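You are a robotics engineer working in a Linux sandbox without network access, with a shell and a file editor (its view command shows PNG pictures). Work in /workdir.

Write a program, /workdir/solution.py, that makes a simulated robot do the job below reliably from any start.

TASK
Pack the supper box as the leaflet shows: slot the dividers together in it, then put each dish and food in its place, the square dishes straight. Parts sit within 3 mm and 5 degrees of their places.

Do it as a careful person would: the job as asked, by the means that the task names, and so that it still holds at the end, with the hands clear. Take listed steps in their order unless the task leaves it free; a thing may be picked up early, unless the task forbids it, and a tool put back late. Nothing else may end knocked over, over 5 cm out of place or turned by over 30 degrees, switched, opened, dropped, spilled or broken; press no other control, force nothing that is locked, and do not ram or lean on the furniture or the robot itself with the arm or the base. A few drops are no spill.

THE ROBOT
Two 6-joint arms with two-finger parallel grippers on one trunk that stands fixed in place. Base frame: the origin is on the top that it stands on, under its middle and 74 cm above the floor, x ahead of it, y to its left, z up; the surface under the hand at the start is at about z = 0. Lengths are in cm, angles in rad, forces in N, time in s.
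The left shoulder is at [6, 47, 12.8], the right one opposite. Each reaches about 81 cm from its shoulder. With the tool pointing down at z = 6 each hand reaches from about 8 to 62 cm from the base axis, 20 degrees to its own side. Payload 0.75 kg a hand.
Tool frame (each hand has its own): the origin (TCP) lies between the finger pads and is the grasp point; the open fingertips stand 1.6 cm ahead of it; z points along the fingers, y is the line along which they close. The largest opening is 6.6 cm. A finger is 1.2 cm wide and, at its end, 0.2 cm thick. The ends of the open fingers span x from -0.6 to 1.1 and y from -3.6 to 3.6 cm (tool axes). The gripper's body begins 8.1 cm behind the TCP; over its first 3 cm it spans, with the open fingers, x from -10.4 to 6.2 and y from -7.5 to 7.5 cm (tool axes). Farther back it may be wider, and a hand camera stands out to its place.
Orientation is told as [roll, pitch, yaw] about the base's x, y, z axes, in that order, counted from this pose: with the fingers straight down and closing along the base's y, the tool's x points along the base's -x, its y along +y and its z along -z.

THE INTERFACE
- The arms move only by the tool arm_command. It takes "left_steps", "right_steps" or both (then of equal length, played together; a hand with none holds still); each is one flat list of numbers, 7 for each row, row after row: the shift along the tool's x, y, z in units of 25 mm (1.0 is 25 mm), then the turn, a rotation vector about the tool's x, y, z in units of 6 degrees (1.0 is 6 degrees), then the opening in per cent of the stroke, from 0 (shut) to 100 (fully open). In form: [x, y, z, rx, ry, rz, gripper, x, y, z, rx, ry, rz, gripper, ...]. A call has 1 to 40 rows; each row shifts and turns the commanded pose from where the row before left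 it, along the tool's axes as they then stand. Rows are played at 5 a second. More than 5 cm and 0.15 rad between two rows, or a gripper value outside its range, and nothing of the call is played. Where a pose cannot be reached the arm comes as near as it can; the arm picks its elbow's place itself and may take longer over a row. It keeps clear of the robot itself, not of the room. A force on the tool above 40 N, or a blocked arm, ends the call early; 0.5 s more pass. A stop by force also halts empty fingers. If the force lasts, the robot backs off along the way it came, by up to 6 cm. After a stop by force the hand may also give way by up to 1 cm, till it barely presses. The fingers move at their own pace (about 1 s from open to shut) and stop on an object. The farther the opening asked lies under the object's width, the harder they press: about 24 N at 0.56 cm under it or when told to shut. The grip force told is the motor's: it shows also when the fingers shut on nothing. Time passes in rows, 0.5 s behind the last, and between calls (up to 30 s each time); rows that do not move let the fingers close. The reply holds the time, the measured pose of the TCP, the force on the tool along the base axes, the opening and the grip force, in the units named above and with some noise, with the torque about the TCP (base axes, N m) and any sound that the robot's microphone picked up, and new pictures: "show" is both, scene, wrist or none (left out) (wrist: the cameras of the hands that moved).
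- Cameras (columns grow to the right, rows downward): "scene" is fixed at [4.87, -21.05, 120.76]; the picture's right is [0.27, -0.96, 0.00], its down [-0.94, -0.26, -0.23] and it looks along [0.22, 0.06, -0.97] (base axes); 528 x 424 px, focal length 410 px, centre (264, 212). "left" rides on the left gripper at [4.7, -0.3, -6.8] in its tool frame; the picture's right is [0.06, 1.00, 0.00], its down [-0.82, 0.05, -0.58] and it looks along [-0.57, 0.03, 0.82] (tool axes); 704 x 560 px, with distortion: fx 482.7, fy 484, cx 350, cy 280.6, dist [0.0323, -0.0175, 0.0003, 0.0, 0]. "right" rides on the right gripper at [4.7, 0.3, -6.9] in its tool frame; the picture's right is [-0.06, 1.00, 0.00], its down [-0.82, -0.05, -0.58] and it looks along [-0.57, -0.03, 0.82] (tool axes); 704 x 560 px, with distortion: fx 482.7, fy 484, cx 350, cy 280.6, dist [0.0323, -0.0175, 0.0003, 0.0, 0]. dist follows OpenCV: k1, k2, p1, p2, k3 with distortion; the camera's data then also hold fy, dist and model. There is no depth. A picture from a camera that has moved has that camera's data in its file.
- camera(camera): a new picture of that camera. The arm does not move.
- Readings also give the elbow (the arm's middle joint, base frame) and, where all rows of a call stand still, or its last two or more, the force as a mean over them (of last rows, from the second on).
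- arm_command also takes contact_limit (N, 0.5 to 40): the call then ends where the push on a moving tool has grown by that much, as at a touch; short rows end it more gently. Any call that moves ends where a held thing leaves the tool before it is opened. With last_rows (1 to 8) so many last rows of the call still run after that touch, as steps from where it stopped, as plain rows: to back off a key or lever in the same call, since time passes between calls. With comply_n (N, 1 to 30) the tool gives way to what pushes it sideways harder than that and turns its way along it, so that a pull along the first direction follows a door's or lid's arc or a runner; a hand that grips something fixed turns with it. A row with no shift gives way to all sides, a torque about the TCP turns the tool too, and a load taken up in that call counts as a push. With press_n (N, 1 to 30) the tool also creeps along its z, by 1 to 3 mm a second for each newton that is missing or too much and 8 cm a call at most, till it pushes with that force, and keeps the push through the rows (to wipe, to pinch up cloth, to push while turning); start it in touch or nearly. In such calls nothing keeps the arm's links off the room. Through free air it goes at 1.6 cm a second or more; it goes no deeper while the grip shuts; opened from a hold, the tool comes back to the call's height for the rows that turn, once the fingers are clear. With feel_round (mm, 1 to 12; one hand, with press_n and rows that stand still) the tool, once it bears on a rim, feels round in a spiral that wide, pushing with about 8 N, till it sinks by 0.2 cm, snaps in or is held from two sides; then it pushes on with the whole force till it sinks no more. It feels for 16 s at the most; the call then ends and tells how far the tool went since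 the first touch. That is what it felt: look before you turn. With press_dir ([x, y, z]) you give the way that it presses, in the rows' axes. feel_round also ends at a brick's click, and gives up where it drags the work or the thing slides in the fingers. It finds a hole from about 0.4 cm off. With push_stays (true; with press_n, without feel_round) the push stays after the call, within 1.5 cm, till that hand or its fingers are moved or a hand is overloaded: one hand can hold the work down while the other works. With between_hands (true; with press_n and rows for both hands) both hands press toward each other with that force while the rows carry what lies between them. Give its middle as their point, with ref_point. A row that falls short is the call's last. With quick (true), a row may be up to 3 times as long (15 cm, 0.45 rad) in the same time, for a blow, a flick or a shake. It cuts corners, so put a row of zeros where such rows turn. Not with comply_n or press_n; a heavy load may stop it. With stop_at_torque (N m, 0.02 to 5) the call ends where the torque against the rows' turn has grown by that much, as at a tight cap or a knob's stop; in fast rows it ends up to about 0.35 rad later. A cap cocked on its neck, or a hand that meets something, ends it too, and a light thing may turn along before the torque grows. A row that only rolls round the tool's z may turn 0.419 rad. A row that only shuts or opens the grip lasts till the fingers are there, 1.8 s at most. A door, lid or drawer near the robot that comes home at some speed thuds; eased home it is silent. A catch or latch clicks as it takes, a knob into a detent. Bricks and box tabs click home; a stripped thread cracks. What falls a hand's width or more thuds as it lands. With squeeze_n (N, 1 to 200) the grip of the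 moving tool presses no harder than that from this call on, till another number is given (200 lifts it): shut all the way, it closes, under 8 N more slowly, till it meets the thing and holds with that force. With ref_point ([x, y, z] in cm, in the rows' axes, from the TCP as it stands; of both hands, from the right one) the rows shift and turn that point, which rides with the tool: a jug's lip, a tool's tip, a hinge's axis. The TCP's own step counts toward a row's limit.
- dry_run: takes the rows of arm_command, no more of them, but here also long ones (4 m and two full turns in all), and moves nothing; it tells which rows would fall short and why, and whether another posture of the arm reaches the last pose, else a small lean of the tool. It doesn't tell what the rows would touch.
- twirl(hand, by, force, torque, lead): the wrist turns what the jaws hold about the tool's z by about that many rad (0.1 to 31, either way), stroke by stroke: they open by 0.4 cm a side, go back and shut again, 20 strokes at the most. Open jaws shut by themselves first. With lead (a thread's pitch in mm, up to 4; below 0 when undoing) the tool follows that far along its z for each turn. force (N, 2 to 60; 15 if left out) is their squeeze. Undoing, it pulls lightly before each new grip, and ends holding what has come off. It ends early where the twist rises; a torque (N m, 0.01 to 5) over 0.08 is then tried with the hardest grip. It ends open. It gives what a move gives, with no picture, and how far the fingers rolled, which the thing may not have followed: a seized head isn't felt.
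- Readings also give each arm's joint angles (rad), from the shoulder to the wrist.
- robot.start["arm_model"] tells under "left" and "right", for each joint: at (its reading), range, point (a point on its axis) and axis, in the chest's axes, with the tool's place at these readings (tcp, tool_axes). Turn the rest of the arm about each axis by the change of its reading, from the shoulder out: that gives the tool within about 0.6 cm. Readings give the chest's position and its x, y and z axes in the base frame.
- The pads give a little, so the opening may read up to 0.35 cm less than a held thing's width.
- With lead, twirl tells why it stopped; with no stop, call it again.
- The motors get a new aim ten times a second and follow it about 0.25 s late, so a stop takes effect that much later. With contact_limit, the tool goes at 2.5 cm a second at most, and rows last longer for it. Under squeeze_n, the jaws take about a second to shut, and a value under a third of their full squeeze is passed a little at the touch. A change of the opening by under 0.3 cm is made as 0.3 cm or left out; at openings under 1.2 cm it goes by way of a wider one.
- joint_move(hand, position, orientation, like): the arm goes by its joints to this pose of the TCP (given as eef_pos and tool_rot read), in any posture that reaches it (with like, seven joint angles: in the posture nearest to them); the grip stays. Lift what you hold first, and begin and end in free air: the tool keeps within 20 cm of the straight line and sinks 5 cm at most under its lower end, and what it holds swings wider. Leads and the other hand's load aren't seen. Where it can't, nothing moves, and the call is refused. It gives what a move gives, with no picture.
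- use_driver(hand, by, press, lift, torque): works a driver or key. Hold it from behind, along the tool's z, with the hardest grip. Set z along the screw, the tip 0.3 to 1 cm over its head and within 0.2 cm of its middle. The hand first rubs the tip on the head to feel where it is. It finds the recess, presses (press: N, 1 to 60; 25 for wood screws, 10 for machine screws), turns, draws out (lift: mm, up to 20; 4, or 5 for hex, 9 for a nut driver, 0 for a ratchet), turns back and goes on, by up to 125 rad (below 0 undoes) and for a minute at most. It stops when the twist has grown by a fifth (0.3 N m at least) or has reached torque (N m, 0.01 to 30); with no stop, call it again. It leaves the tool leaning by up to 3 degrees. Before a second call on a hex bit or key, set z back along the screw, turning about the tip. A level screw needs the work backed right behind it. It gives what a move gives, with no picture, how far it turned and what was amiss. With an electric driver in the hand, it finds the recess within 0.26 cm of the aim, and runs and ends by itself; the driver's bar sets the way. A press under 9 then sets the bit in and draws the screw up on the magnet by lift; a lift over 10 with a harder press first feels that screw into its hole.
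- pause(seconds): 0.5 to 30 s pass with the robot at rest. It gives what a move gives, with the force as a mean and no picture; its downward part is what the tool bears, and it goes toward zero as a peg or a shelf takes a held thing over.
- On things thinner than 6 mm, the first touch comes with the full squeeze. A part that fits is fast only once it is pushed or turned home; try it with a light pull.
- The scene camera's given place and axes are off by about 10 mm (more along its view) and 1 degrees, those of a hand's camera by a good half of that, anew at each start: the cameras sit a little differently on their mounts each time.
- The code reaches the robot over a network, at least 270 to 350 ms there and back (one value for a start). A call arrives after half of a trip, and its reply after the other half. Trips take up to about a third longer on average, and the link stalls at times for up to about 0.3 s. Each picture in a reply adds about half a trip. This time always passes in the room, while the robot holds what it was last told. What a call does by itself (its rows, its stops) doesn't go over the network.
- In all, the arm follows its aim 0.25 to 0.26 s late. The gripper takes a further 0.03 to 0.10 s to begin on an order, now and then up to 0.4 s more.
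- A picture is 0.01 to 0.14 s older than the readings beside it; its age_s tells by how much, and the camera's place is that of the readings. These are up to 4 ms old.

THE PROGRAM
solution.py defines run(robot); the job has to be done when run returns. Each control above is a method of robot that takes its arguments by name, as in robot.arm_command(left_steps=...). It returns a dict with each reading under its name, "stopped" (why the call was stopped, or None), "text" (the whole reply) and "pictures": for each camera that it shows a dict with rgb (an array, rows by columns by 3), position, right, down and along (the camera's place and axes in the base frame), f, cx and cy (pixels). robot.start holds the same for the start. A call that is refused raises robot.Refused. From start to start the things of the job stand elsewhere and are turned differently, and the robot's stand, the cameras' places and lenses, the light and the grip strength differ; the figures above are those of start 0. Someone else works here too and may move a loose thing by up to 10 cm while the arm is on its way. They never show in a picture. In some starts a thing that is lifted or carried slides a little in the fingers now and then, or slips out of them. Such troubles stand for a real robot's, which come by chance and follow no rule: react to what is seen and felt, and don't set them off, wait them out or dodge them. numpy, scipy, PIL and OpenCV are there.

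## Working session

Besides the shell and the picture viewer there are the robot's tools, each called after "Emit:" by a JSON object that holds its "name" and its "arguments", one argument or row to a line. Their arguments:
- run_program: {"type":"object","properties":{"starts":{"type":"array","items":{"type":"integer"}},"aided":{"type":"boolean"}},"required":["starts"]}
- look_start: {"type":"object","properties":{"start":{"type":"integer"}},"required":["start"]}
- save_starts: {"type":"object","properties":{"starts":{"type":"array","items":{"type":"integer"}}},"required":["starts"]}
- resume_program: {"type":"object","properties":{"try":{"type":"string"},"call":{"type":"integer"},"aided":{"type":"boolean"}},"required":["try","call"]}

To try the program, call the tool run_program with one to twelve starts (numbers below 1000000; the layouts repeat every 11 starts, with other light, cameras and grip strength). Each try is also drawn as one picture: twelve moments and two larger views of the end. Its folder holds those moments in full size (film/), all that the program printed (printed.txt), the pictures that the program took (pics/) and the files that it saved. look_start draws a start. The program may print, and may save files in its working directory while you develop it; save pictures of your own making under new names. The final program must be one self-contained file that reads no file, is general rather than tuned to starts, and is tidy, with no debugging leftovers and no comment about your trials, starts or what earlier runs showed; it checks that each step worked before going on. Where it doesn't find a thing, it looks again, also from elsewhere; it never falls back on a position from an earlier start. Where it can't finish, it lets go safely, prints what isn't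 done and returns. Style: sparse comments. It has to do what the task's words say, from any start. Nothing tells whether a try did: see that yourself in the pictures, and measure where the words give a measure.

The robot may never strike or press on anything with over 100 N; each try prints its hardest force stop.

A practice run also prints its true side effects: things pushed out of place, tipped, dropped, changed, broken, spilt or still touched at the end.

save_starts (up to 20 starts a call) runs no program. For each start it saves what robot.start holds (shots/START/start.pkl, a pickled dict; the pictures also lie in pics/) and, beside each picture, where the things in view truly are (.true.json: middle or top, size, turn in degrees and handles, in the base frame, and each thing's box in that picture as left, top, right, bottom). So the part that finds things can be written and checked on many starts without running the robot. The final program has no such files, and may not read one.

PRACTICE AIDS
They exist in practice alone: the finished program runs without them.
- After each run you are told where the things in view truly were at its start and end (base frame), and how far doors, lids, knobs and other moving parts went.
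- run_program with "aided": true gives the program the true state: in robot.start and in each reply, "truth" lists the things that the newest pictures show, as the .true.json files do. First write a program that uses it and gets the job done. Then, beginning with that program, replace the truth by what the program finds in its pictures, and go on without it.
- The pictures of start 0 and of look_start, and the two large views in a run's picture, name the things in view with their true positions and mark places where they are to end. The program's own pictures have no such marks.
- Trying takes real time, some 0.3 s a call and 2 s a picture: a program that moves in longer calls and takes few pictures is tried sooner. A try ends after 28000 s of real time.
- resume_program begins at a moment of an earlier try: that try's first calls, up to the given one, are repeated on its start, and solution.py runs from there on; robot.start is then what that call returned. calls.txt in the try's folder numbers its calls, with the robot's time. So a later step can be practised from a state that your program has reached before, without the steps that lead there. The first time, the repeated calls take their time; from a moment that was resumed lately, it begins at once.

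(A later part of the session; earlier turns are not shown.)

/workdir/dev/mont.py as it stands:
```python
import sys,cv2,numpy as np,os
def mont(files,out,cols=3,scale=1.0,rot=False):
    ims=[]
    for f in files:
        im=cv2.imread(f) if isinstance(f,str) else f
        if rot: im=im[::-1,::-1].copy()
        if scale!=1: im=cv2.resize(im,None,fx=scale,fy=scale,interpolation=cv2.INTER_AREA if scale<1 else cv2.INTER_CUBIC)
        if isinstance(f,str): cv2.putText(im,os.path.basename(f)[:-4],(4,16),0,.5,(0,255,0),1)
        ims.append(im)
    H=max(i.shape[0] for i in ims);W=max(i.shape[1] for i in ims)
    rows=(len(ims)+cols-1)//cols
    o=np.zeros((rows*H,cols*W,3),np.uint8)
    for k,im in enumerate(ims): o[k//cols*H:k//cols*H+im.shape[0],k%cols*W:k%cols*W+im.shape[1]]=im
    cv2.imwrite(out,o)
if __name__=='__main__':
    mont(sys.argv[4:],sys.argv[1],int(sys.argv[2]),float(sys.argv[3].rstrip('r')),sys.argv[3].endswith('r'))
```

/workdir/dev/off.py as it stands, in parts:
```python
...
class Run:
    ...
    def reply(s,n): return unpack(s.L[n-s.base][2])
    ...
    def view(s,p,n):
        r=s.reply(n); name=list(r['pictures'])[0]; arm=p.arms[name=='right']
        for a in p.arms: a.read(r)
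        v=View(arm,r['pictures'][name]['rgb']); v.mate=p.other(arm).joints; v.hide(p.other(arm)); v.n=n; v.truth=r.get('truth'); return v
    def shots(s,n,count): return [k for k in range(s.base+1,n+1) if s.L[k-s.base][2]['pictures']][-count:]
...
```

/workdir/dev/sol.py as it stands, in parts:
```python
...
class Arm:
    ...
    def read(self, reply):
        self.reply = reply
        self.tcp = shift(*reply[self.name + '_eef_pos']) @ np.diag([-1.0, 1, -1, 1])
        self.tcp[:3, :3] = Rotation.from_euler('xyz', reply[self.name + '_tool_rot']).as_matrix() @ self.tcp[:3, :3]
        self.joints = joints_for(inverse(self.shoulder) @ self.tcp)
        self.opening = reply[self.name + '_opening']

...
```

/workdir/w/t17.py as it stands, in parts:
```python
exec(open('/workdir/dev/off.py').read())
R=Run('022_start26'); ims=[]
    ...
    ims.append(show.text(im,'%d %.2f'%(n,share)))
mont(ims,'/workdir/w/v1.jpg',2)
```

Emit:
{"name": "run_program", "arguments": {
  "starts": [44,45,46,47,48,49,50,51,52,53,54],
  "aided": true
}}

```text
start 44: the program ran to its end; ended at 888 s after 372 calls; force stops 0; side effects: none; picture: runs/029_start44/film.png
truly, at the start (base frame, cm): lacquer supper box middle [37.7, -15.2, 2.2], turned -67.0 degrees; long divider middle [43.4, 18.2, 2.4], turned -99.0 degrees; short divider middle [34.5, 19.6, 2.4], turned -99.0 degrees; short divider middle [38.9, 18.9, 2.4], turned -99.0 degrees; little blue bowl middle [11.2, 3.5, 1.3], turned -157.0 degrees; square white dish middle [3.3, 16.6, 0.9], turned 41.0 degrees; square green dish middle [17.5, 17.6, 0.9], turned -172.0 degrees; simmered radish round middle [49.9, -35.9, 1.6], turned -104.0 degrees; grilled salmon piece middle [47.9, -42.1, 1.2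], turned 10.0 degrees; rolled omelette slice middle [29.3, -63.6, 1.2], turned 0.0 degrees; moulded rice cake middle [20.5, -58.0, 1.9], turned 84.0 degrees; lidded soy pot middle [35.1, -45.0, 3.7], turned 158.0 degrees; pink bean sweet middle [42.5, -61.2, 1.6], turned -164.0 degrees; food board middle [32.4, -46.0, 0.6], turned -90.0 degrees; pickled plums jar middle [68.9, 44.0, 4.3], turned -78.0 degrees; rice seasoning jar middle [67.7, 35.0, 4.8], turned -96.0 degrees
truly, at the end (base frame, cm): lacquer supper box middle [37.6, -14.1, 2.2], turned -68.0 degrees; long divider middle [38.4, -13.8, 3.7], turned -65.0 degrees; short divider middle [34.3, 19.6, 2.4], turned -99.0 degrees; short divider middle [38.8, 18.9, 2.4], turned -99.0 degrees; little blue bowl middle [11.2, 3.5, 1.3], turned -157.0 degrees; square white dish middle [3.3, 16.6, 0.9], turned 41.0 degrees; square green dish middle [17.5, 17.6, 0.9], turned -172.0 degrees; simmered radish round middle [49.9, -35.9, 1.6], turned -104.0 degrees; grilled salmon piece middle [47.9, -42.1, 1.2], turned 10.0 degrees; moulded rice cake middle [20.5, -58.0, 1.9], turned 84.0 degrees; lidded soy pot middle [35.1, -45.0, 3.7], turned 158.0 degrees; pink bean sweet middle [42.5, -61.2, 1.6], turned -164.0 degrees; food board middle [32.4, -46.0, 0.6], turned -90.0 degrees; divider rack middle [38.8, 18.9, 0.8], turned -99.0 degrees
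Giving up: the long divider is not in its place. Not in place: long divider, short divider, short divider, green dish, white dish, blue bowl, omelette, salmon, radish, bean sweet, soy pot, rice cake

start 45: the program ran to its end; ended at 986 s after 401 calls; force stops 0; side effects: none; picture: runs/029_start45/film.png
truly, at the start (base frame, cm): lacquer supper box middle [41.9, 1.3, 2.2], turned 91.0 degrees; long divider middle [49.5, 31.8, 2.4], turned -110.0 degrees; short divider middle [41.0, 34.9, 2.4], turned -110.0 degrees; short divider middle [45.3, 33.3, 2.4], turned -110.0 degrees; little blue bowl middle [24.4, 20.2, 1.3], turned 7.0 degrees; square white dish middle [11.6, 18.5, 0.9], turned 17.0 degrees; square green dish middle [19.0, 37.7, 0.9], turned -124.0 degrees; simmered radish round middle [41.7, -46.1, 1.6], turned 33.0 degrees; grilled salmon piece middle [26.3, -26.1, 1.2], turned 135.0 degrees; rolled omelette slice middle [49.4, -29.5, 1.2], turned -7.0 degrees; moulded rice cake middle [25.2, -42.6, 1.9], turned -141.0 degrees; lidded soy pot middle [33.3, -21.4, 3.7], turned 54.0 degrees; pink bean sweet middle [24.8, -34.1, 1.6], turned 8.0 degrees; food board middle [37.4, -31.0, 0.6], turned -90.0 degrees; divider rack middle [45.3, 33.3, 0.8], turned -110.0 degrees; leaflet middle [67.0, 5.3, 13.3], turned -91.0 degrees
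truly, at the end (base frame, cm): lacquer supper box middle [44.4, 5.8, 2.2], turned 90.0 degrees; long divider middle [46.4, 5.9, 3.5], turned -81.0 degrees; short divider middle [40.8, 34.9, 2.4], turned -110.0 degrees; short divider middle [45.0, 33.4, 2.4], turned -110.0 degrees; little blue bowl middle [24.4, 20.2, 1.3], turned 7.0 degrees; square white dish middle [11.6, 18.5, 0.9], turned 17.0 degrees; square green dish middle [19.0, 37.7, 0.9], turned -124.0 degrees; simmered radish round middle [41.7, -46.1, 1.6], turned 33.0 degrees; grilled salmon piece middle [26.3, -26.1, 1.2], turned 135.0 degrees; rolled omelette slice middle [49.4, -29.5, 1.2], turned -7.0 degrees; moulded rice cake middle [25.2, -42.6, 1.9], turned -141.0 degrees; lidded soy pot middle [33.3, -21.4, 3.7], turned 54.0 degrees; pink bean sweet middle [24.8, -34.1, 1.6], turned 8.0 degrees; food board middle [37.4, -31.0, 0.6], turned -90.0 degrees; divider rack middle [45.0, 33.4, 0.8], turned -110.0 degrees
Packing the long divider: the box was not where it had been.
Packing the long divider: the box was not where it had been.
Packing the long divider: the box was not where it had been.
Giving up: the long divider is not in its place. Not in place: long divider, short divider, short divider, green dish, white dish, blue bowl, omelette, salmon, radish, bean sweet, soy pot, rice cake

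start 46: the program ran to its end; ended at 989 s after 452 calls; force stops 0; side effects: none; picture: runs/029_start46/film.png
truly, at the start (base frame, cm): lacquer supper box middle [26.3, -14.7, 2.2], turned 177.0 degrees; long divider middle [47.5, 14.8, 2.4], turned -109.0 degrees; short divider middle [39.0, 17.7, 2.4], turned -109.0 degrees; short divider middle [43.3, 16.2, 2.4], turned -109.0 degrees; little blue bowl middle [12.7, 27.1, 1.3], turned -144.0 degrees; square white dish middle [28.1, 7.2, 0.9], turned 108.0 degrees; square green dish middle [12.4, 6.3, 0.9], turned 88.0 degrees; simmered radish round middle [20.9, -49.3, 1.6], turned -160.0 degrees; grilled salmon piece middle [49.4, -37.3, 1.2], turned 175.0 degrees; rolled omelette slice middle [45.2, -27.6, 1.2], turned -174.0 degrees; moulded rice cake middle [44.9, -55.5, 1.9], turned -159.0 degrees; lidded soy pot middle [25.7, -60.6, 1.9], turned 0.0 degrees; pink bean sweet middle [15.8, -36.0, 1.6], turned -152.0 degrees; divider rack middle [43.3, 16.2, 0.8], turned -109.0 degrees; food board middle [33.2, -44.8, 0.6], turned -91.0 degrees; leaflet middle [65.2, -13.3, 13.3], turned -93.0 degrees
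truly, at the end (base frame, cm): lacquer supper box middle [26.9, -11.5, 2.2], turned 172.0 degrees; long divider middle [26.9, -11.5, 2.4], turned 172.0 degrees; short divider middle [38.7, 17.8, 2.4], turned -109.0 degrees; short divider middle [22.5, -10.8, 4.7], turned -97.0 degrees; little blue bowl middle [12.7, 27.1, 1.3], turned -144.0 degrees; square white dish middle [28.1, 7.2, 0.9], turned 108.0 degrees; square green dish middle [12.4, 6.3, 0.9], turned 88.0 degrees; simmered radish round middle [20.9, -49.3, 1.6], turned -160.0 degrees; grilled salmon piece middle [49.4, -37.3, 1.2], turned 175.0 degrees; rolled omelette slice middle [45.2, -27.6, 1.2], turned -174.0 degrees; moulded rice cake middle [44.9, -55.5, 1.9], turned -159.0 degrees; lidded soy pot middle [25.7, -60.6, 1.9], turned 0.0 degrees; pink bean sweet middle [15.8, -36.0, 1.6], turned -152.0 degrees; food board middle [33.2, -44.8, 0.6], turned -91.0 degrees; divider rack middle [43.0, 16.3, 0.8], turned -109.0 degrees; pickled plums jar middle [68.9, 44.0, 4.3], turned -78.0 degrees
Packing the short divider: the box was not where it had been.
Packing the short divider: the box was not where it had been.
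Giving up: the short divider is not in its place. Not in place: short divider, short divider, green dish, white dish, blue bowl, omelette, salmon, radish, bean sweet, soy pot, rice cake

start 47: the program ran to its end; ended at 870 s after 381 calls; force stops 0; side effects: none; picture: runs/029_start47/film.png
truly, at the start (base frame, cm): lacquer supper box middle [26.9, -14.1, 2.2], turned 161.0 degrees; long divider middle [52.1, 16.0, 2.4], turned -96.0 degrees; short divider middle [43.2, 17.0, 2.4], turned -96.0 degrees; short divider middle [47.6, 16.5, 2.4], turned -96.0 degrees; little blue bowl middle [50.7, -5.7, 1.3], turned -124.0 degrees; square white dish middle [14.9, 10.7, 0.9], turned 180.0 degrees; square green dish middle [21.3, 32.7, 0.9], turned -134.0 degrees; simmered radish round middle [58.8, -54.8, 1.7], turned -72.0 degrees; grilled salmon piece middle [36.2, -46.2, 2.4], turned -37.0 degrees; rolled omelette slice middle [47.4, -63.1, 1.2], turned 33.0 degrees; moulded rice cake middle [24.6, -35.6, 1.9], turned 7.0 degrees; lidded soy pot middle [52.7, -33.9, 1.9], turned -73.0 degrees; pink bean sweet middle [48.5, -50.8, 2.8], turned 169.0 degrees; food board middle [43.5, -49.1, 0.6], turned -71.0 degrees; pickled plums jar middle [73.9, 44.0, 4.3], turned -78.0 degrees; rice seasoning jar middle [72.7, 35.0, 4.8], turned -96.0 degrees
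truly, at the end (base frame, cm): lacquer supper box middle [18.8, -15.3, 2.2], turned 151.0 degrees; long divider middle [18.3, -16.1, 3.5], turned -33.0 degrees; short divider middle [43.1, 17.0, 2.4], turned -96.0 degrees; short divider middle [47.6, 16.5, 2.4], turned -96.0 degrees; little blue bowl middle [50.7, -5.7, 1.3], turned -124.0 degrees; square white dish middle [14.9, 10.7, 0.9], turned 180.0 degrees; square green dish middle [21.3, 32.7, 0.9], turned -134.0 degrees; simmered radish round middle [58.8, -54.8, 1.7], turned -72.0 degrees; grilled salmon piece middle [36.2, -46.2, 2.4], turned -37.0 degrees; rolled omelette slice middle [47.4, -63.1, 1.2], turned 33.0 degrees; moulded rice cake middle [24.6, -35.6, 1.9], turned 7.0 degrees; lidded soy pot middle [52.7, -33.9, 1.9], turned -73.0 degrees; pink bean sweet middle [48.5, -50.8, 2.8], turned 169.0 degrees; food board middle [43.5, -49.1, 0.6], turned -71.0 degrees; divider rack middle [47.6, 16.5, 0.8], turned -96.0 degrees
Packing the long divider: the box was not where it had been.
Packing the long divider: the box was not where it had been.
Packing the long divider: the box was not where it had been.
Packing the long divider: the box was not where it had been.
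Packing the long divider: the box was not where it had been.
Giving up: the long divider is not in its place. Not in place: long divider, short divider, short divider, green dish, white dish, blue bowl, omelette, salmon, radish, bean sweet, soy pot, rice cake

start 48: the program ran to its end; ended at 840 s after 371 calls; force stops 0; side effects: none; picture: runs/029_start48/film.png
truly, at the start (base frame, cm): lacquer supper box middle [27.1, -10.3, 2.2], turned 160.0 degrees; long divider middle [47.2, 20.6, 2.4], turned -92.0 degrees; short divider middle [38.2, 21.0, 2.4], turned -92.0 degrees; short divider middle [42.7, 20.8, 2.4], turned -92.0 degrees; little blue bowl middle [25.8, 11.0, 1.3], turned 110.0 degrees; square white dish middle [31.2, 27.2, 0.9], turned 177.0 degrees; square green dish middle [14.3, 31.2, 0.9], turned 169.0 degrees; simmered radish round middle [16.0, -37.5, 1.6], turned -15.0 degrees; grilled salmon piece middle [36.8, -41.4, 2.4], turned -146.0 degrees; rolled omelette slice middle [35.3, -58.1, 1.2], turned -173.0 degrees; moulded rice cake middle [42.7, -50.0, 2.6], turned -168.0 degrees; lidded soy pot middle [44.9, -36.1, 2.5], turned 78.0 degrees; pink bean sweet middle [18.4, -29.4, 1.6], turned 50.0 degrees; food board middle [32.4, -41.0, 0.6], turned -90.0 degrees; divider rack middle [42.7, 20.8, 0.8], turned -92.0 degrees; leaflet middle [60.7, -11.7, 13.3], turned -86.0 degrees
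truly, at the end (base frame, cm): lacquer supper box middle [20.5, -11.8, 2.2], turned 150.0 degrees; long divider middle [20.2, -12.3, 3.6], turned -33.0 degrees; short divider middle [38.0, 21.0, 2.4], turned -92.0 degrees; short divider middle [42.5, 20.9, 2.4], turned -92.0 degrees; little blue bowl middle [25.8, 11.0, 1.3], turned 110.0 degrees; square white dish middle [31.2, 27.2, 0.9], turned 177.0 degrees; square green dish middle [14.3, 31.2, 0.9], turned 169.0 degrees; simmered radish round middle [16.0, -37.5, 1.6], turned -15.0 degrees; grilled salmon piece middle [36.8, -41.4, 2.4], turned -146.0 degrees; rolled omelette slice middle [35.3, -58.1, 1.2], turned -173.0 degrees; moulded rice cake middle [42.7, -50.0, 2.6], turned -168.0 degrees; lidded soy pot middle [44.9, -36.1, 2.5], turned 78.0 degrees; pink bean sweet middle [18.4, -29.4, 1.6], turned 50.0 degrees; food board middle [32.4, -41.0, 0.6], turned -90.0 degrees; divider rack middle [42.5, 20.9, 0.8], turned -92.0 degrees; rice seasoning jar middle [67.7, 40.0, 4.8], turned -96.0 degrees
Packing the long divider: the box was not where it had been.
Packing the long divider: the box was not where it had been.
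Packing the long divider: the box was not where it had been.
Packing the long divider: the box was not where it had been.
Giving up: the long divider is not in its place. Not in place: long divider, short divider, short divider, green dish, white dish, blue bowl, omelette, salmon, radish, bean sweet, soy pot, rice cake

start 49: the program ran to its end; ended at 1683 s after 766 calls; force stops 0; side effects: none; picture: runs/029_start49/film.png
truly, at the start (base frame, cm): lacquer supper box middle [30.0, -14.3, 2.2], turned -84.0 degrees; long divider middle [37.5, 15.8, 2.4], turned -107.0 degrees; short divider middle [28.9, 18.4, 2.4], turned -107.0 degrees; short divider middle [33.2, 17.1, 2.4], turned -107.0 degrees; little blue bowl middle [8.8, 6.1, 1.3], turned -67.0 degrees; square white dish middle [55.8, 8.6, 0.9], turned 78.0 degrees; square green dish middle [16.2, 19.7, 0.9], turned 14.0 degrees; simmered radish round middle [29.7, -62.3, 1.6], turned -46.0 degrees; grilled salmon piece middle [46.3, -20.6, 1.2], turned -51.0 degrees; rolled omelette slice middle [18.2, -33.1, 1.2], turned 30.0 degrees; moulded rice cake middle [45.9, -27.7, 1.9], turned 77.0 degrees; lidded soy pot middle [45.3, -36.4, 2.5], turned 134.0 degrees; pink bean sweet middle [18.7, -41.4, 1.6], turned -163.0 degrees; food board middle [32.4, -46.0, 0.6], turned -90.0 degrees; pickled plums jar middle [68.9, 44.0, 4.3], turned -78.0 degrees; rice seasoning jar middle [67.7, 35.0, 4.8], turned -96.0 degrees
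truly, at the end (base frame, cm): lacquer supper box middle [20.3, -18.2, 2.2], turned -99.0 degrees; long divider middle [20.3, -18.2, 2.4], turned -99.0 degrees; short divider middle [21.0, -13.7, 2.4], turned 171.0 degrees; short divider middle [19.6, -22.7, 2.4], turned 171.0 degrees; little blue bowl middle [14.2, -26.6, 1.9], turned -95.0 degrees; square white dish middle [15.6, -17.4, 1.5], turned 171.0 degrees; square green dish middle [17.1, -8.4, 1.5], turned 171.0 degrees; simmered radish round middle [29.7, -62.3, 1.6], turned -46.0 degrees; grilled salmon piece middle [46.3, -20.6, 1.2], turned -51.0 degrees; rolled omelette slice middle [17.6, -35.4, 1.2], turned 8.0 degrees; moulded rice cake middle [45.9, -27.7, 1.9], turned 77.0 degrees; lidded soy pot middle [45.3, -36.4, 2.5], turned 134.0 degrees; pink bean sweet middle [18.7, -41.4, 1.6], turned -163.0 degrees; food board middle [32.1, -47.0, 0.6], turned -87.0 degrees; divider rack middle [33.1, 17.2, 0.8], turned -107.0 degrees
Packing the short divider: the box was not where it had been.
Packing the short divider: the box was not where it had been.
Packing the short divider: the box was not where it had been.
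Packing the short divider: the box was not where it had been.
Packing the short divider: the box was not where it had been.
Packing the short divider: the box was not where it had been.
Packing the short divider: the box was not where it had been.
Packing the short divider: the box was not where it had been.
Packing the blue bowl: the right arm was stopped (stopped in row 4 (right hand): the held thing left the tool; the commanded pose is now the measured one).
Packing the omelette: the omelette was not where it had been.
Packing the omelette: the right arm was stopped (out of reach).
Packing the omelette: the right arm was stopped (out of reach).
Packing the omelette: the right arm was stopped (out of reach).
Packing the omelette: the right arm was stopped (out of reach).
Packing the omelette: the right arm was stopped (out of reach).

start 50: the program ran to its end; ended at 918 s after 385 calls; force stops 0; side effects: none; picture: runs/029_start50/film.png
truly, at the start (base frame, cm): lacquer supper box middle [35.4, -6.4, 2.2], turned -82.0 degrees; long divider middle [52.1, 21.4, 2.4], turned -80.0 degrees; short divider middle [43.3, 19.8, 2.4], turned -80.0 degrees; short divider middle [47.7, 20.6, 2.4], turned -80.0 degrees; little blue bowl middle [44.4, 36.0, 1.3], turned 21.0 degrees; square white dish middle [19.6, 14.8, 0.9], turned -82.0 degrees; square green dish middle [19.6, 33.4, 0.9], turned 29.0 degrees; simmered radish round middle [40.1, -56.7, 1.6], turned 143.0 degrees; grilled salmon piece middle [55.6, -14.4, 1.2], turned -62.0 degrees; rolled omelette slice middle [42.9, -30.6, 2.4], turned 16.0 degrees; moulded rice cake middle [21.5, -28.3, 1.9], turned 13.0 degrees; lidded soy pot middle [24.8, -51.3, 2.5], turned 36.0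 degrees; pink bean sweet middle [50.0, -28.9, 1.6], turned 44.0 degrees; divider rack middle [47.7, 20.6, 0.8], turned -80.0 degrees; food board middle [37.4, -41.0, 0.6], turned -90.0 degrees; leaflet middle [70.2, -14.3, 13.3], turned -89.0 degrees
truly, at the end (base frame, cm): lacquer supper box middle [36.5, -4.8, 2.2], turned -81.0 degrees; long divider middle [38.8, -4.3, 2.4], turned -71.0 degrees; short divider middle [43.1, 19.9, 2.4], turned -80.0 degrees; short divider middle [47.6, 20.6, 2.4], turned -80.0 degrees; little blue bowl middle [44.4, 36.0, 1.3], turned 21.0 degrees; square white dish middle [19.6, 14.8, 0.9], turned -82.0 degrees; square green dish middle [19.6, 33.4, 0.9], turned 29.0 degrees; simmered radish round middle [40.1, -56.7, 1.6], turned 143.0 degrees; grilled salmon piece middle [55.6, -14.4, 1.2], turned -62.0 degrees; rolled omelette slice middle [42.9, -30.6, 2.4], turned 16.0 degrees; moulded rice cake middle [21.5, -28.3, 1.9], turned 13.0 degrees; lidded soy pot middle [24.8, -51.3, 2.5], turned 36.0 degrees; pink bean sweet middle [50.0, -28.9, 1.6], turned 44.0 degrees; food board middle [37.4, -41.0, 0.6], turned -90.0 degrees; divider rack middle [47.6, 20.6, 0.8], turned -80.0 degrees
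Packing the long divider: the box was not where it had been.
Giving up: the long divider is not in its place. Not in place: long divider, short divider, short divider, green dish, white dish, blue bowl, omelette, salmon, radish, bean sweet, soy pot, rice cake

start 51: the program ran to its end; ended at 806 s after 355 calls; force stops 0; side effects: none; picture: runs/029_start51/film.png
truly, at the start (base frame, cm): lacquer supper box middle [27.9, -10.2, 2.2], turned 74.0 degrees; long divider middle [50.3, 25.3, 2.4], turned -87.0 degrees; short divider middle [41.3, 24.8, 2.4], turned -87.0 degrees; short divider middle [45.8, 25.0, 2.4], turned -87.0 degrees; little blue bowl middle [50.1, -12.8, 1.3], turned -24.0 degrees; square white dish middle [67.9, 17.5, 0.9], turned 19.0 degrees; square green dish middle [14.1, 22.5, 0.9], turned 81.0 degrees; simmered radish round middle [26.1, -32.9, 1.6], turned -70.0 degrees; grilled salmon piece middle [54.5, -28.5, 1.2], turned 172.0 degrees; rolled omelette slice middle [33.8, -52.1, 2.4], turned 4.0 degrees; moulded rice cake middle [25.0, -51.9, 1.9], turned 127.0 degrees; lidded soy pot middle [51.4, -45.7, 2.5], turned -42.0 degrees; pink bean sweet middle [49.1, -36.5, 1.6], turned 12.0 degrees; food board middle [37.4, -41.0, 0.6], turned -90.0 degrees; divider rack middle [45.8, 25.0, 0.8], turned -87.0 degrees; leaflet middle [68.1, -11.1, 13.3], turned -89.0 degrees
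truly, at the end (base frame, cm): lacquer supper box middle [28.2, -7.3, 2.2], turned 72.0 degrees; long divider middle [29.3, -7.6, 3.6], turned -103.0 degrees; short divider middle [41.3, 24.8, 2.4], turned -87.0 degrees; short divider middle [45.8, 25.0, 2.4], turned -87.0 degrees; little blue bowl middle [50.1, -12.8, 1.3], turned -24.0 degrees; square white dish middle [67.9, 17.5, 0.9], turned 19.0 degrees; square green dish middle [14.1, 22.5, 0.9], turned 81.0 degrees; simmered radish round middle [26.1, -32.9, 1.6], turned -70.0 degrees; grilled salmon piece middle [54.5, -28.5, 1.2], turned 172.0 degrees; rolled omelette slice middle [33.8, -52.1, 2.4], turned 4.0 degrees; moulded rice cake middle [25.0, -51.9, 1.9], turned 127.0 degrees; lidded soy pot middle [51.4, -45.7, 2.5], turned -42.0 degrees; pink bean sweet middle [49.1, -36.5, 1.6], turned 12.0 degrees; food board middle [37.4, -41.0, 0.6], turned -90.0 degrees; divider rack middle [45.8, 25.0, 0.8], turned -87.0 degrees
Packing the long divider: the box was not where it had been.
Giving up: the long divider is not in its place. Not in place: long divider, short divider, short divider, green dish, white dish, blue bowl, omelette, salmon, radish, bean sweet, soy pot, rice cake

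start 52: the program ran to its end; ended at 2632 s after 1040 calls; force stops 0; side effects: none; picture: runs/029_start52/film.png
truly, at the start (base frame, cm): lacquer supper box middle [23.1, 7.2, 2.2], turned -7.0 degrees; long divider middle [51.1, 29.6, 2.4], turned -89.0 degrees; short divider middle [42.1, 29.5, 2.4], turned -89.0 degrees; short divider middle [46.6, 29.6, 2.4], turned -89.0 degrees; little blue bowl middle [30.1, 25.1, 1.3], turned 2.0 degrees; square white dish middle [15.8, 30.5, 0.9], turned -146.0 degrees; square green dish middle [23.5, 40.2, 0.9], turned -71.0 degrees; simmered radish round middle [45.3, -29.5, 1.6], turned 108.0 degrees; grilled salmon piece middle [49.0, -6.1, 1.2], turned -166.0 degrees; rolled omelette slice middle [20.4, -15.7, 1.2], turned -51.0 degrees; moulded rice cake middle [39.8, -17.9, 3.1], turned 25.0 degrees; lidded soy pot middle [38.7, -28.6, 3.7], turned 100.0 degrees; pink bean sweet middle [20.0, -36.3, 1.6], turned -29.0 degrees; food board middle [32.4, -26.0, 0.6], turned -90.0 degrees; leaflet middle [66.0, 7.0, 13.3], turned -90.0 degrees; divider rack middle [46.6, 29.6, 0.8], turned -89.0 degrees
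truly, at the end (base frame, cm): lacquer supper box middle [22.5, 7.4, 2.2], turned -6.0 degrees; long divider middle [22.5, 7.4, 2.4], turned 174.0 degrees; short divider middle [27.0, 6.9, 2.4], turned -96.0 degrees; short divider middle [18.0, 7.9, 2.4], turned -96.0 degrees; little blue bowl middle [13.8, 12.9, 1.9], turned -21.0 degrees; square white dish middle [22.8, 12.0, 1.5], turned -96.0 degrees; square green dish middle [33.5, 11.0, 1.5], turned 84.0 degrees; simmered radish round middle [13.8, 13.0, 2.7], turned 108.0 degrees; grilled salmon piece middle [22.9, 12.0, 2.3], turned -6.0 degrees; rolled omelette slice middle [33.5, 11.0, 2.3], turned 84.0 degrees; moulded rice cake middle [12.9, 3.7, 2.5], turned 118.0 degrees; lidded soy pot middle [22.1, 2.7, 3.1], turned 14.0 degrees; pink bean sweet middle [31.1, 1.9, 2.2], turned -55.0 degrees; food board middle [32.4, -26.0, 0.6], turned -90.0 degrees; divider rack middle [45.9, 29.7, 0.8], turned -88.0 degrees; rice vinegar bottle middle [68.9, -45.0, 10.0], turned -99.0 degrees
Packing the green dish: the green dish is out of reach.
Packing the green dish: the green dish was not found.
Packing the green dish: the green dish was not found.
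Packing the green dish: the green dish is out of reach.
Packing the green dish: the green dish was not where it had been.
Packing the green dish: the green dish is out of reach.
Packing the green dish: the green dish is out of reach.
Packing the green dish: the green dish is out of reach.
Packing the green dish: the green dish was not found.
Packing the green dish: the green dish is out of reach.
Packing the green dish: the green dish was not found.
Packing the green dish: the green dish was not found.
Packing the green dish: the green dish is out of reach.
Packing the green dish: the green dish was not found.
Packing the green dish: the green dish was not found.

start 53: the program ran to its end; ended at 912 s after 389 calls; force stops 0; side effects: none; picture: runs/029_start53/film.png
truly, at the start (base frame, cm): lacquer supper box middle [38.1, 1.9, 2.2], turned -177.0 degrees; long divider middle [53.2, 34.9, 2.4], turned -86.0 degrees; short divider middle [44.3, 34.3, 2.4], turned -86.0 degrees; short divider middle [48.8, 34.6, 2.4], turned -86.0 degrees; little blue bowl middle [28.6, 18.1, 1.3], turned -42.0 degrees; square green dish middle [25.0, 46.6, 0.9], turned -127.0 degrees; simmered radish round middle [23.9, -37.1, 1.6], turned -108.0 degrees; grilled salmon piece middle [49.9, -16.1, 1.2], turned -88.0 degrees; rolled omelette slice middle [33.9, -19.6, 2.1], turned 43.0 degrees; moulded rice cake middle [42.9, -25.1, 3.1], turned 123.0 degrees; lidded soy pot middle [52.4, -29.3, 2.5], turned -108.0 degrees; pink bean sweet middle [31.2, -45.0, 2.8], turned -31.0 degrees; divider rack middle [48.8, 34.6, 0.8], turned -86.0 degrees; leaflet middle [68.2, 0.2, 13.3], turned -94.0 degrees; food board middle [37.4, -33.1, 0.6], turned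 -91.0 degrees
truly, at the end (base frame, cm): lacquer supper box middle [28.3, 7.5, 2.2], turned -160.0 degrees; long divider middle [27.9, 8.4, 2.8], turned 25.0 degrees; short divider middle [44.1, 34.3, 2.4], turned -86.0 degrees; short divider middle [48.6, 34.6, 2.4], turned -86.0 degrees; little blue bowl middle [27.3, 20.3, 1.3], turned -46.0 degrees; square white dish middle [22.9, 30.3, 0.9], turned -29.0 degrees; square green dish middle [25.0, 46.6, 0.9], turned -127.0 degrees; simmered radish round middle [23.9, -37.1, 1.6], turned -108.0 degrees; grilled salmon piece middle [49.9, -16.1, 1.2], turned -88.0 degrees; rolled omelette slice middle [33.9, -19.6, 2.1], turned 43.0 degrees; moulded rice cake middle [42.9, -25.1, 3.1], turned 123.0 degrees; lidded soy pot middle [52.4, -29.3, 2.5], turned -108.0 degrees; pink bean sweet middle [31.2, -45.0, 2.8], turned -31.0 degrees; food board middle [37.4, -33.1, 0.6], turned -91.0 degrees; divider rack middle [48.6, 34.6, 0.8], turned -86.0 degrees
Packing the long divider: the box was not where it had been.
Packing the long divider: the box was not where it had been.
Packing the long divider: the box was not where it had been.
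Packing the long divider: the box was not where it had been.
Packing the long divider: the box was not where it had been.
Packing the long divider: the box was not where it had been.
Giving up: the long divider is not in its place. Not in place: long divider, short divider, short divider, green dish, white dish, blue bowl, omelette, salmon, radish, bean sweet, soy pot, rice cake

start 54: the program ran to its end; ended at 894 s after 393 calls; force stops 0; side effects: none; picture: runs/029_start54/film.png
truly, at the start (base frame, cm): lacquer supper box middle [31.5, -14.6, 2.2], turned -32.0 degrees; long divider middle [43.3, 16.6, 2.4], turned -105.0 degrees; short divider middle [34.6, 18.9, 2.4], turned -105.0 degrees; short divider middle [38.9, 17.8, 2.4], turned -105.0 degrees; little blue bowl middle [20.8, 6.9, 1.3], turned 92.0 degrees; square white dish middle [14.1, 25.8, 0.9], turned 133.0 degrees; square green dish middle [61.6, 13.2, 0.9], turned 110.0 degrees; simmered radish round middle [53.8, -39.3, 1.6], turned 3.0 degrees; grilled salmon piece middle [53.1, -19.1, 1.2], turned 175.0 degrees; rolled omelette slice middle [24.3, -34.1, 1.2], turned 177.0 degrees; moulded rice cake middle [29.8, -49.8, 3.1], turned -72.0 degrees; lidded soy pot middle [37.6, -45.6, 3.7], turned -126.0 degrees; pink bean sweet middle [23.8, -41.0, 1.6], turned -24.0 degrees; divider rack middle [38.9, 17.8, 0.8], turned -105.0 degrees; food board middle [38.0, -47.0, 0.6], turned -90.0 degrees; leaflet middle [67.9, -17.6, 13.3], turned -87.0 degrees
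truly, at the end (base frame, cm): lacquer supper box middle [30.1, -13.9, 2.2], turned -32.0 degrees; long divider middle [30.4, -13.9, 5.1], turned -31.0 degrees; short divider middle [34.5, 18.9, 2.4], turned -105.0 degrees; short divider middle [38.9, 17.8, 2.4], turned -105.0 degrees; little blue bowl middle [20.8, 6.9, 1.3], turned 92.0 degrees; square white dish middle [14.1, 25.8, 0.9], turned 133.0 degrees; square green dish middle [61.6, 13.2, 0.9], turned 110.0 degrees; simmered radish round middle [53.8, -39.3, 1.6], turned 3.0 degrees; grilled salmon piece middle [53.1, -19.1, 1.2], turned 175.0 degrees; rolled omelette slice middle [24.3, -34.1, 1.2], turned 177.0 degrees; moulded rice cake middle [29.8, -49.8, 3.1], turned -72.0 degrees; lidded soy pot middle [37.6, -45.6, 3.7], turned -126.0 degrees; pink bean sweet middle [23.8, -41.0, 1.6], turned -24.0 degrees; food board middle [38.0, -47.0, 0.6], turned -90.0 degrees; divider rack middle [38.9, 17.8, 0.8], turned -105.0 degrees
Packing the long divider: the long divider was not gripped well.
Packing the long divider: the long divider was not where it had been.
Giving up: the long divider is not in its place. Not in place: long divider, short divider, short divider, green dish, white dish, blue bowl, omelette, salmon, radish, bean sweet, soy pot, rice cake
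```

```bash
cd /workdir; for s in 44 45 47 50; do echo == $s; grep -v " step \| settle " runs/029_start$s/log.txt | awk '/ hover /{f=1} f' | grep -v " anchor " | cut -c1-175 | sed -n 1,24p; done
```

```text
== 44
119 t331 r343 hover [[-0.12 0.01 -0.33] [-0.12 -0.02 -0.52]] True
123 t349 r357 watch long divider 0.96 True <37.40 -14.78 6.37 y-67.2 t2.0> [ 0.03 -0.02 -0.1 ] [-0.04 0.07 -0.19] TRUE d[-0.05 0. -0.07] y0.3 t2
125 t353 r360 hover [[-0.07 -0. 0.01] [-0.07 -0.07 -0.08]] True
127 t363 r368 shaken 1.00 [0.14 0.01 0.41] -2.10 3.10 -0.20
128 t365 r369 press 10 [ 0.02 -0. -0.02] 2.60 -4.40 2.40
129 t366 r370 press 14 [-0.01 0.02 -0.14] -1.30 2.60 8.70
130 t368 r372 press 18 [-0.02 -0. -0.24] -0.30 2.70 12.70
135 t383 r389 watch long divider 0.81 True <37.71 -15.55 6.06 y-67.2 t2.4> [ 0.05 -0.06 0.37] [ 0.08 -2.03 -0.08] TRUE d[-0.03 -0.01 -0.06] y-0.7 t3
135 t383 r389 ends [[ 0.53 0.01 3.12] [ 0.5 -0.13 4.21]]
142 t401 r399 examine long divider 0.93 <37.67 -15.51 5.85 y-67.2 t1.7> TRUE d[ 0.02 0. -0.05] y0.3 t2
142 t401 r399 miss long divider [ 0.39 -0.07 3.45] [-0.06 -1.67 -0.32] 0
142 t401 r399 coax [-13.84 0.15 2.04]
142 t401 r399 over 0.02 right 1.68
150 t420 r410 rub [-0.02 -0.02 -0.01] 3.60 1.30 7.30
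151 t422 r411 rub [ 0.08 0.04 -0.09] -5.80 -6.30 16.60
152 t424 r413 rub [-0.17 -0.06 -0.11] 7.40 -0.10 10.30
153 t425 r415 rub [ 0.18 0.12 -0.22] -7.10 -8.00 16.80
154 t428 r417 rub [-0.46 -0.14 -0.24] 6.90 -2.50 6.90
155 t430 r419 rub [ 0.41 0.33 -0.31] -5.30 -10.50 16.30
156 t433 r422 rub [-0.6 -0.09 -0.3 ] 7.00 -3.50 7.40
157 t436 r425 rub [ 0.51 0.88 -0.54] -4.10 -8.50 14.10
164 t450 r434 examine long divider 0.92 <37.95 -14.91 5.62 y-65.5 t1.7> TRUE d[-0.01 -0.04 -0.02] y-0.5 t2
164 t450 r434 miss long divider [-0.06 0.4 3.22] [ 0.16 -1.68 1.47] 1
164 t450 r434 coax [-13.38 -0.74 1.82]
== 45
115 t319 r312 hover [[-0.03 0.03 0.02] [-0.03 0.06 0.03]] True
119 t327 r319 watch long divider 0.98 True <42.37 1.72 7.06 y-89.0 t1.4> [ 0.03 -0.12 0.13] [ 0.02 -0.1 -0.18] TRUE d[ 0.09 -0.01 -0.16] y0.1 t1
122 t332 r322 hover [[ 0.01 -0.05 -0.04] [ 0.01 -0.03 -0.01]] False
126 t340 r329 watch long divider 0.97 True <42.44 1.71 6.88 y-88.7 t1.5> [ 0.01 0.03 -0. ] [0. 0.12 0.15] TRUE d[-0.02 0.02 -0.18] y-0.2 t1
132 t350 r336 hover [[ 0.1 -0.01 0.07] [ 0.1 -0. 0.13]] True
133 t359 r344 shaken 1.00 [ 0.16 -0.06 0.47] -3.90 5.00 -0.60
134 t360 r345 press 10 [ 0.01 0. -0.05] -0.70 1.10 2.30
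135 t362 r346 press 14 [-0.01 0.03 -0.2 ] -0.50 0.40 9.70
136 t363 r347 press 18 [ 0.02 0.04 -0.27] -1.90 0.80 14.30
141 t374 r357 watch long divider 0.96 True <42.48 1.09 5.75 y-88.8 t2.3> [-0.04 0.07 0.15] [-0.01 -1.79 -0.22] TRUE d[ 0.06 -0.02 -0.05] y-0.1 t3
141 t374 r357 ends [[ 0.42 -0.01 2.81] [ 0.4 0.06 3.89]]
148 t391 r365 examine long divider 0.95 <42.47 0.98 5.67 y-89.0 t2.5> TRUE d[-0.04 -0.01 -0.07] y0.1 t2
148 t391 r365 miss long divider [0.44 0. 3.27] [ 0.04 -2.46 -0.12] 0
148 t391 r365 coax [-13.9 0.03 2.04]
148 t391 r365 over 0.22 right 7.54
155 t408 r374 rub [ 0.03 -0.02 0.01] -5.20 -7.80 18.90
156 t409 r375 rub [0.18 0.09 0.02] -8.50 -11.40 21.00
157 t411 r377 rub [ 0.18 0.1 -0. ] 3.30 -0.60 14.00
158 t413 r378 rub [ 0.43 0.54 -0.22] -9.90 -11.80 19.50
159 t415 r380 rub [ 0.31 0.54 -0.21] 6.10 3.10 10.60
160 t417 r382 rub [ 0.87 0.57 -0.24] -12.10 -16.50 19.90
161 t420 r385 rub [-0.18 0.59 -2.11] 5.60 0.30 2.30
169 t436 r393 examine long divider 0.96 <43.20 1.56 4.38 y93.6 t2.0> TRUE d[-0.08 0.02 0.02] y-0.5 t2
169 t436 r393 miss long divider [ 0.1 -0.72 1.98] [ 0.05 -2.01 2.47] 1
== 47
120 t323 r336 hover [[-0.01 0.04 -0.16] [-0.01 -0.01 -0.15]] False
124 t330 r343 watch long divider 0.95 True <26.79 -13.72 6.98 y-18.7 t1.6> [-0.04 -0.04 0.23] [0.09 0.13 0.02] TRUE d[ 0.03 0.03 -0.08] y0.1 t1
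128 t337 r348 hover [[-0.06 -0.04 0.05] [-0.06 -0.06 -0. ]] True
129 t346 r355 shaken 1.00 [ 0.07 -0.1 0.46] 1.70 -5.90 -0.90
130 t348 r356 press 10 [ 0. 0. -0.01] -1.60 -2.40 8.00
131 t349 r357 press 14 [-0.02 0.01 -0.08] 0.10 3.50 8.10
132 t351 r359 press 18 [-0.02 0.02 -0.16] -0.50 2.10 13.50
137 t360 r368 watch long divider 0.94 True <27.43 -13.96 5.87 y-18.8 t1.9> [ 0.03 -0.03 0.05] [ 0.06 -0.82 0.17] TRUE d[ 0.01 -0.03 -0.07] y0.2 t2
137 t360 r368 ends [[ 0.4 -0.01 3.03] [ 0.39 -0.12 3.91]]
144 t378 r378 examine long divider 0.95 <27.42 -13.89 5.74 y-18.8 t1.8> TRUE d[ 0.04 -0.1 0.06] y0.2 t2
144 t378 r378 miss long divider [0.31 0. 3.34] [ 0.01 -1.85 -0.21] 0
144 t378 r378 coax [-13.76 0.04 1.97]
144 t378 r378 over 0.03 right 1.85
152 t393 r386 rub [-0.04 -0.06 0.01] 6.40 4.20 8.50
153 t394 r388 rub [-0.04 -0.05 0.02] -0.80 -4.50 17.70
154 t396 r389 rub [-0.26 -0.57 0. ] 10.30 3.40 8.40
155 t398 r391 rub [-0.22 -0.47 -0.01] -4.10 -8.80 18.90
156 t400 r393 rub [-0.55 -0.86 -0.02] 10.70 3.00 8.90
157 t403 r395 rub [-0.34 -0.31 -0.04] -2.60 -11.00 18.50
158 t406 r398 rub [-1.64 -1.26 -0.78] 8.30 1.70 3.90
165 t418 r405 examine long divider 0.78 <26.72 -14.56 5.26 y-22.3 t0.1> TRUE d[ 0.03 -0.06 0.04] y-0.3 t1
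165 t418 r405 miss long divider [-0.14 -0.83 2.86] [-0.14 -0.01 -3.75] 1
165 t418 r405 coax [-13.23 1.71 1.07]
165 t418 r406 over 0.02 right 0.14
== 50
117 t326 r333 hover [[ 0. -0.14 0.28] [ 0. -0.07 0.22]] True
121 t337 r343 watch long divider 0.96 True <34.86 -6.09 7.35 y-82.3 t1.5> [0.05 0.03 0.2 ] [ 0.06 -0.13 -0.31] TRUE d[ 0.02 -0.01 -0.05] y0.2 t1
124 t343 r346 hover [[0.05 0.07 0.06] [0.05 0.01 0.09]] True
125 t352 r352 shaken 1.00 [ 0.16 -0.26 0.44] -2.60 3.00 1.00
126 t353 r353 press 6 [ 0.04 -0. -0.21] 1.90 -1.20 2.50
127 t355 r355 press 6 [ 0.02 -0.03 -0.42] 2.10 -4.20 3.10
128 t356 r356 press 10 [ 0.01 -0.02 -0.45] 0.40 -0.30 3.30
129 t358 r357 press 10 [-0.06 -0.01 -0.71] 2.40 -3.10 5.70
130 t359 r358 press 10 [-0.14 -0.06 -1.15] -0.40 -1.60 5.20
135 t371 r368 watch long divider 0.92 True <34.63 -6.85 5.03 y-81.8 t5.8> [0.03 0.01 0.22] [-0.06 -5.38 0.84] TRUE d[-0.03 0.03 -0.03] y-0.4 t6
135 t371 r368 ends [[ 0.74 -0.48 1.29] [ 0.6 -0.32 3.98]]
142 t388 r377 examine long divider 0.94 <34.73 -7.13 4.35 y-82.1 t8.5> TRUE d[-0.03 -0.07 -0.05] y-0.1 t8
142 t388 r377 miss long divider [ 0.78 -0.34 1.95] [ 0.08 -8.51 0.09] 0
142 t388 r377 coax [-14.3 0.32 2.16]
142 t388 r377 over 0.02 right 1.49
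149 t406 r386 rub [-0. 0.01 -0.02] -3.20 -4.90 15.80
150 t407 r387 rub [ 0.04 0.13 -0.07] -5.80 -7.80 19.50
151 t409 r389 rub [ 0.01 0.16 -0.06] 4.20 0.40 11.10
152 t411 r390 rub [ 0.15 0.35 -0.28] -8.80 -10.60 18.50
153 t413 r392 rub [-0.11 0.3 -0.26] 6.80 1.00 7.80
154 t416 r394 rub [ 0.68 0.45 -0.33] -8.50 -13.80 16.50
155 t418 r396 rub [ 0.03 0.38 -0.32] 6.30 -2.00 9.10
156 t422 r399 rub [ 1.13 0.6 -0.34] -8.50 -16.60 19.90
163 t435 r408 examine long divider 0.61 <35.38 -6.80 4.49 y-80.6 t8.9> TRUE d[ 0.06 0.19 -0.19] y0.5 t8
```

```bash
cd /workdir; for s in 44 45 46 47 48 49 50 51 52 53 54; do echo == $s; grep " shaken \| ends " runs/029_start$s/log.txt | cut -d' ' -f1,4- | paste - - | cut -c1-175; done; sed -n 1,200p runs/029_start44/calls.txt | sed -n '126,130p' | cut -c1-400
```

```text
== 44
127 shaken 1.00 [0.14 0.01 0.41] -2.10 3.10 -0.20	135 ends [[ 0.53 0.01 3.12] [ 0.5 -0.13 4.21]]
== 45
133 shaken 1.00 [ 0.16 -0.06 0.47] -3.90 5.00 -0.60	141 ends [[ 0.42 -0.01 2.81] [ 0.4 0.06 3.89]]
== 46
144 shaken -1.00 [ 0.09 -0.05 0.07] -1.00 0.90 2.20	152 ends [[-0.16 0.09 3.23] [-0.18 0.08 2.17]]
220 shaken 1.00 [0.19 0.05 0.17] -2.60 4.40 -0.30	229 ends [[0.63 0.06 1.26] [0.44 0.04 3.85]]
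== 47
129 shaken 1.00 [ 0.07 -0.1 0.46] 1.70 -5.90 -0.90	137 ends [[ 0.4 -0.01 3.03] [ 0.39 -0.12 3.91]]
== 48
125 shaken 1.00 [0.08 0.02 0.21] 0.00 -5.70 -2.60	133 ends [[ 0.42 0.02 2.97] [ 0.4 -0.19 4.13]]
== 49
137 shaken 1.00 [ 0.02 -0.1 0.36] -2.10 4.90 -0.50	145 ends [[ 0.14 0.02 3.21] [ 0.13 -0.34 3.97]]
233 shaken -1.00 [-0.07 -0.03 0.22] 1.60 3.30 -0.80	242 ends [[-0.46 -0.01 3.79] [-0.52 -0.13 2.31]]
507 shaken -1.00 [ 0.15 -0.16 0.12] -0.80 2.70 -0.50	515 ends [[ 0.01 0.07 3.01] [ 0. -0.32 3.34]]
== 50
125 shaken 1.00 [ 0.16 -0.26 0.44] -2.60 3.00 1.00	135 ends [[ 0.74 -0.48 1.29] [ 0.6 -0.32 3.98]]
== 51
133 shaken 1.00 [0.13 0. 0.39] -3.00 4.60 0.40	143 ends [[ 0.61 -0.03 2.57] [ 0.53 0.16 4.61]]
== 52
128 shaken -1.00 [0.14 0.15 0.15] -4.40 6.60 2.80	137 ends [[-0.16 0.43 3.58] [-0.23 -0.09 1.79]]
207 shaken 1.00 [-0.08 -0.05 0.09] -1.80 4.40 0.30	216 ends [[ 0.16 0.13 2.29] [ 0.13 -0.01 3.4 ]]
293 shaken 1.00 [-0.14 0.15 0.17] -2.80 5.20 0.20	302 ends [[-0.1 -0.1 2.5 ] [-0.1 -0.04 2.66]]
== 53
128 shaken 1.00 [ 0.11 -0.02 0.37] 3.90 -6.20 0.50	138 ends [[ 0.57 0.04 2.55] [ 0.51 -0. 4.34]]
== 54
138 shaken 1.00 [ 0.1 -0.06 0.26] 2.00 -4.70 -1.30	148 ends [[0.54 0. 2.51] [0.5 0.15 3.96]]
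126 361.9 s arm_command
127 363.2 s arm_command
128 364.6 s arm_command
129 366.1 s arm_command
130 367.6 s arm_command
```

```bash
cd /workdir; python3 - <<'E'
exec(open('/workdir/dev/off.py').read())
R=Run('029_start44'); 
ims=[]
for n in R.shots(135,4):
    im=R.reply(n)['pictures']; im=list(im.values())[0]['rgb']; ims.append(np.ascontiguousarray(im[...,::-1]))
mont(ims,'w/v1.jpg',2)
E
```

```text
(no output)
```

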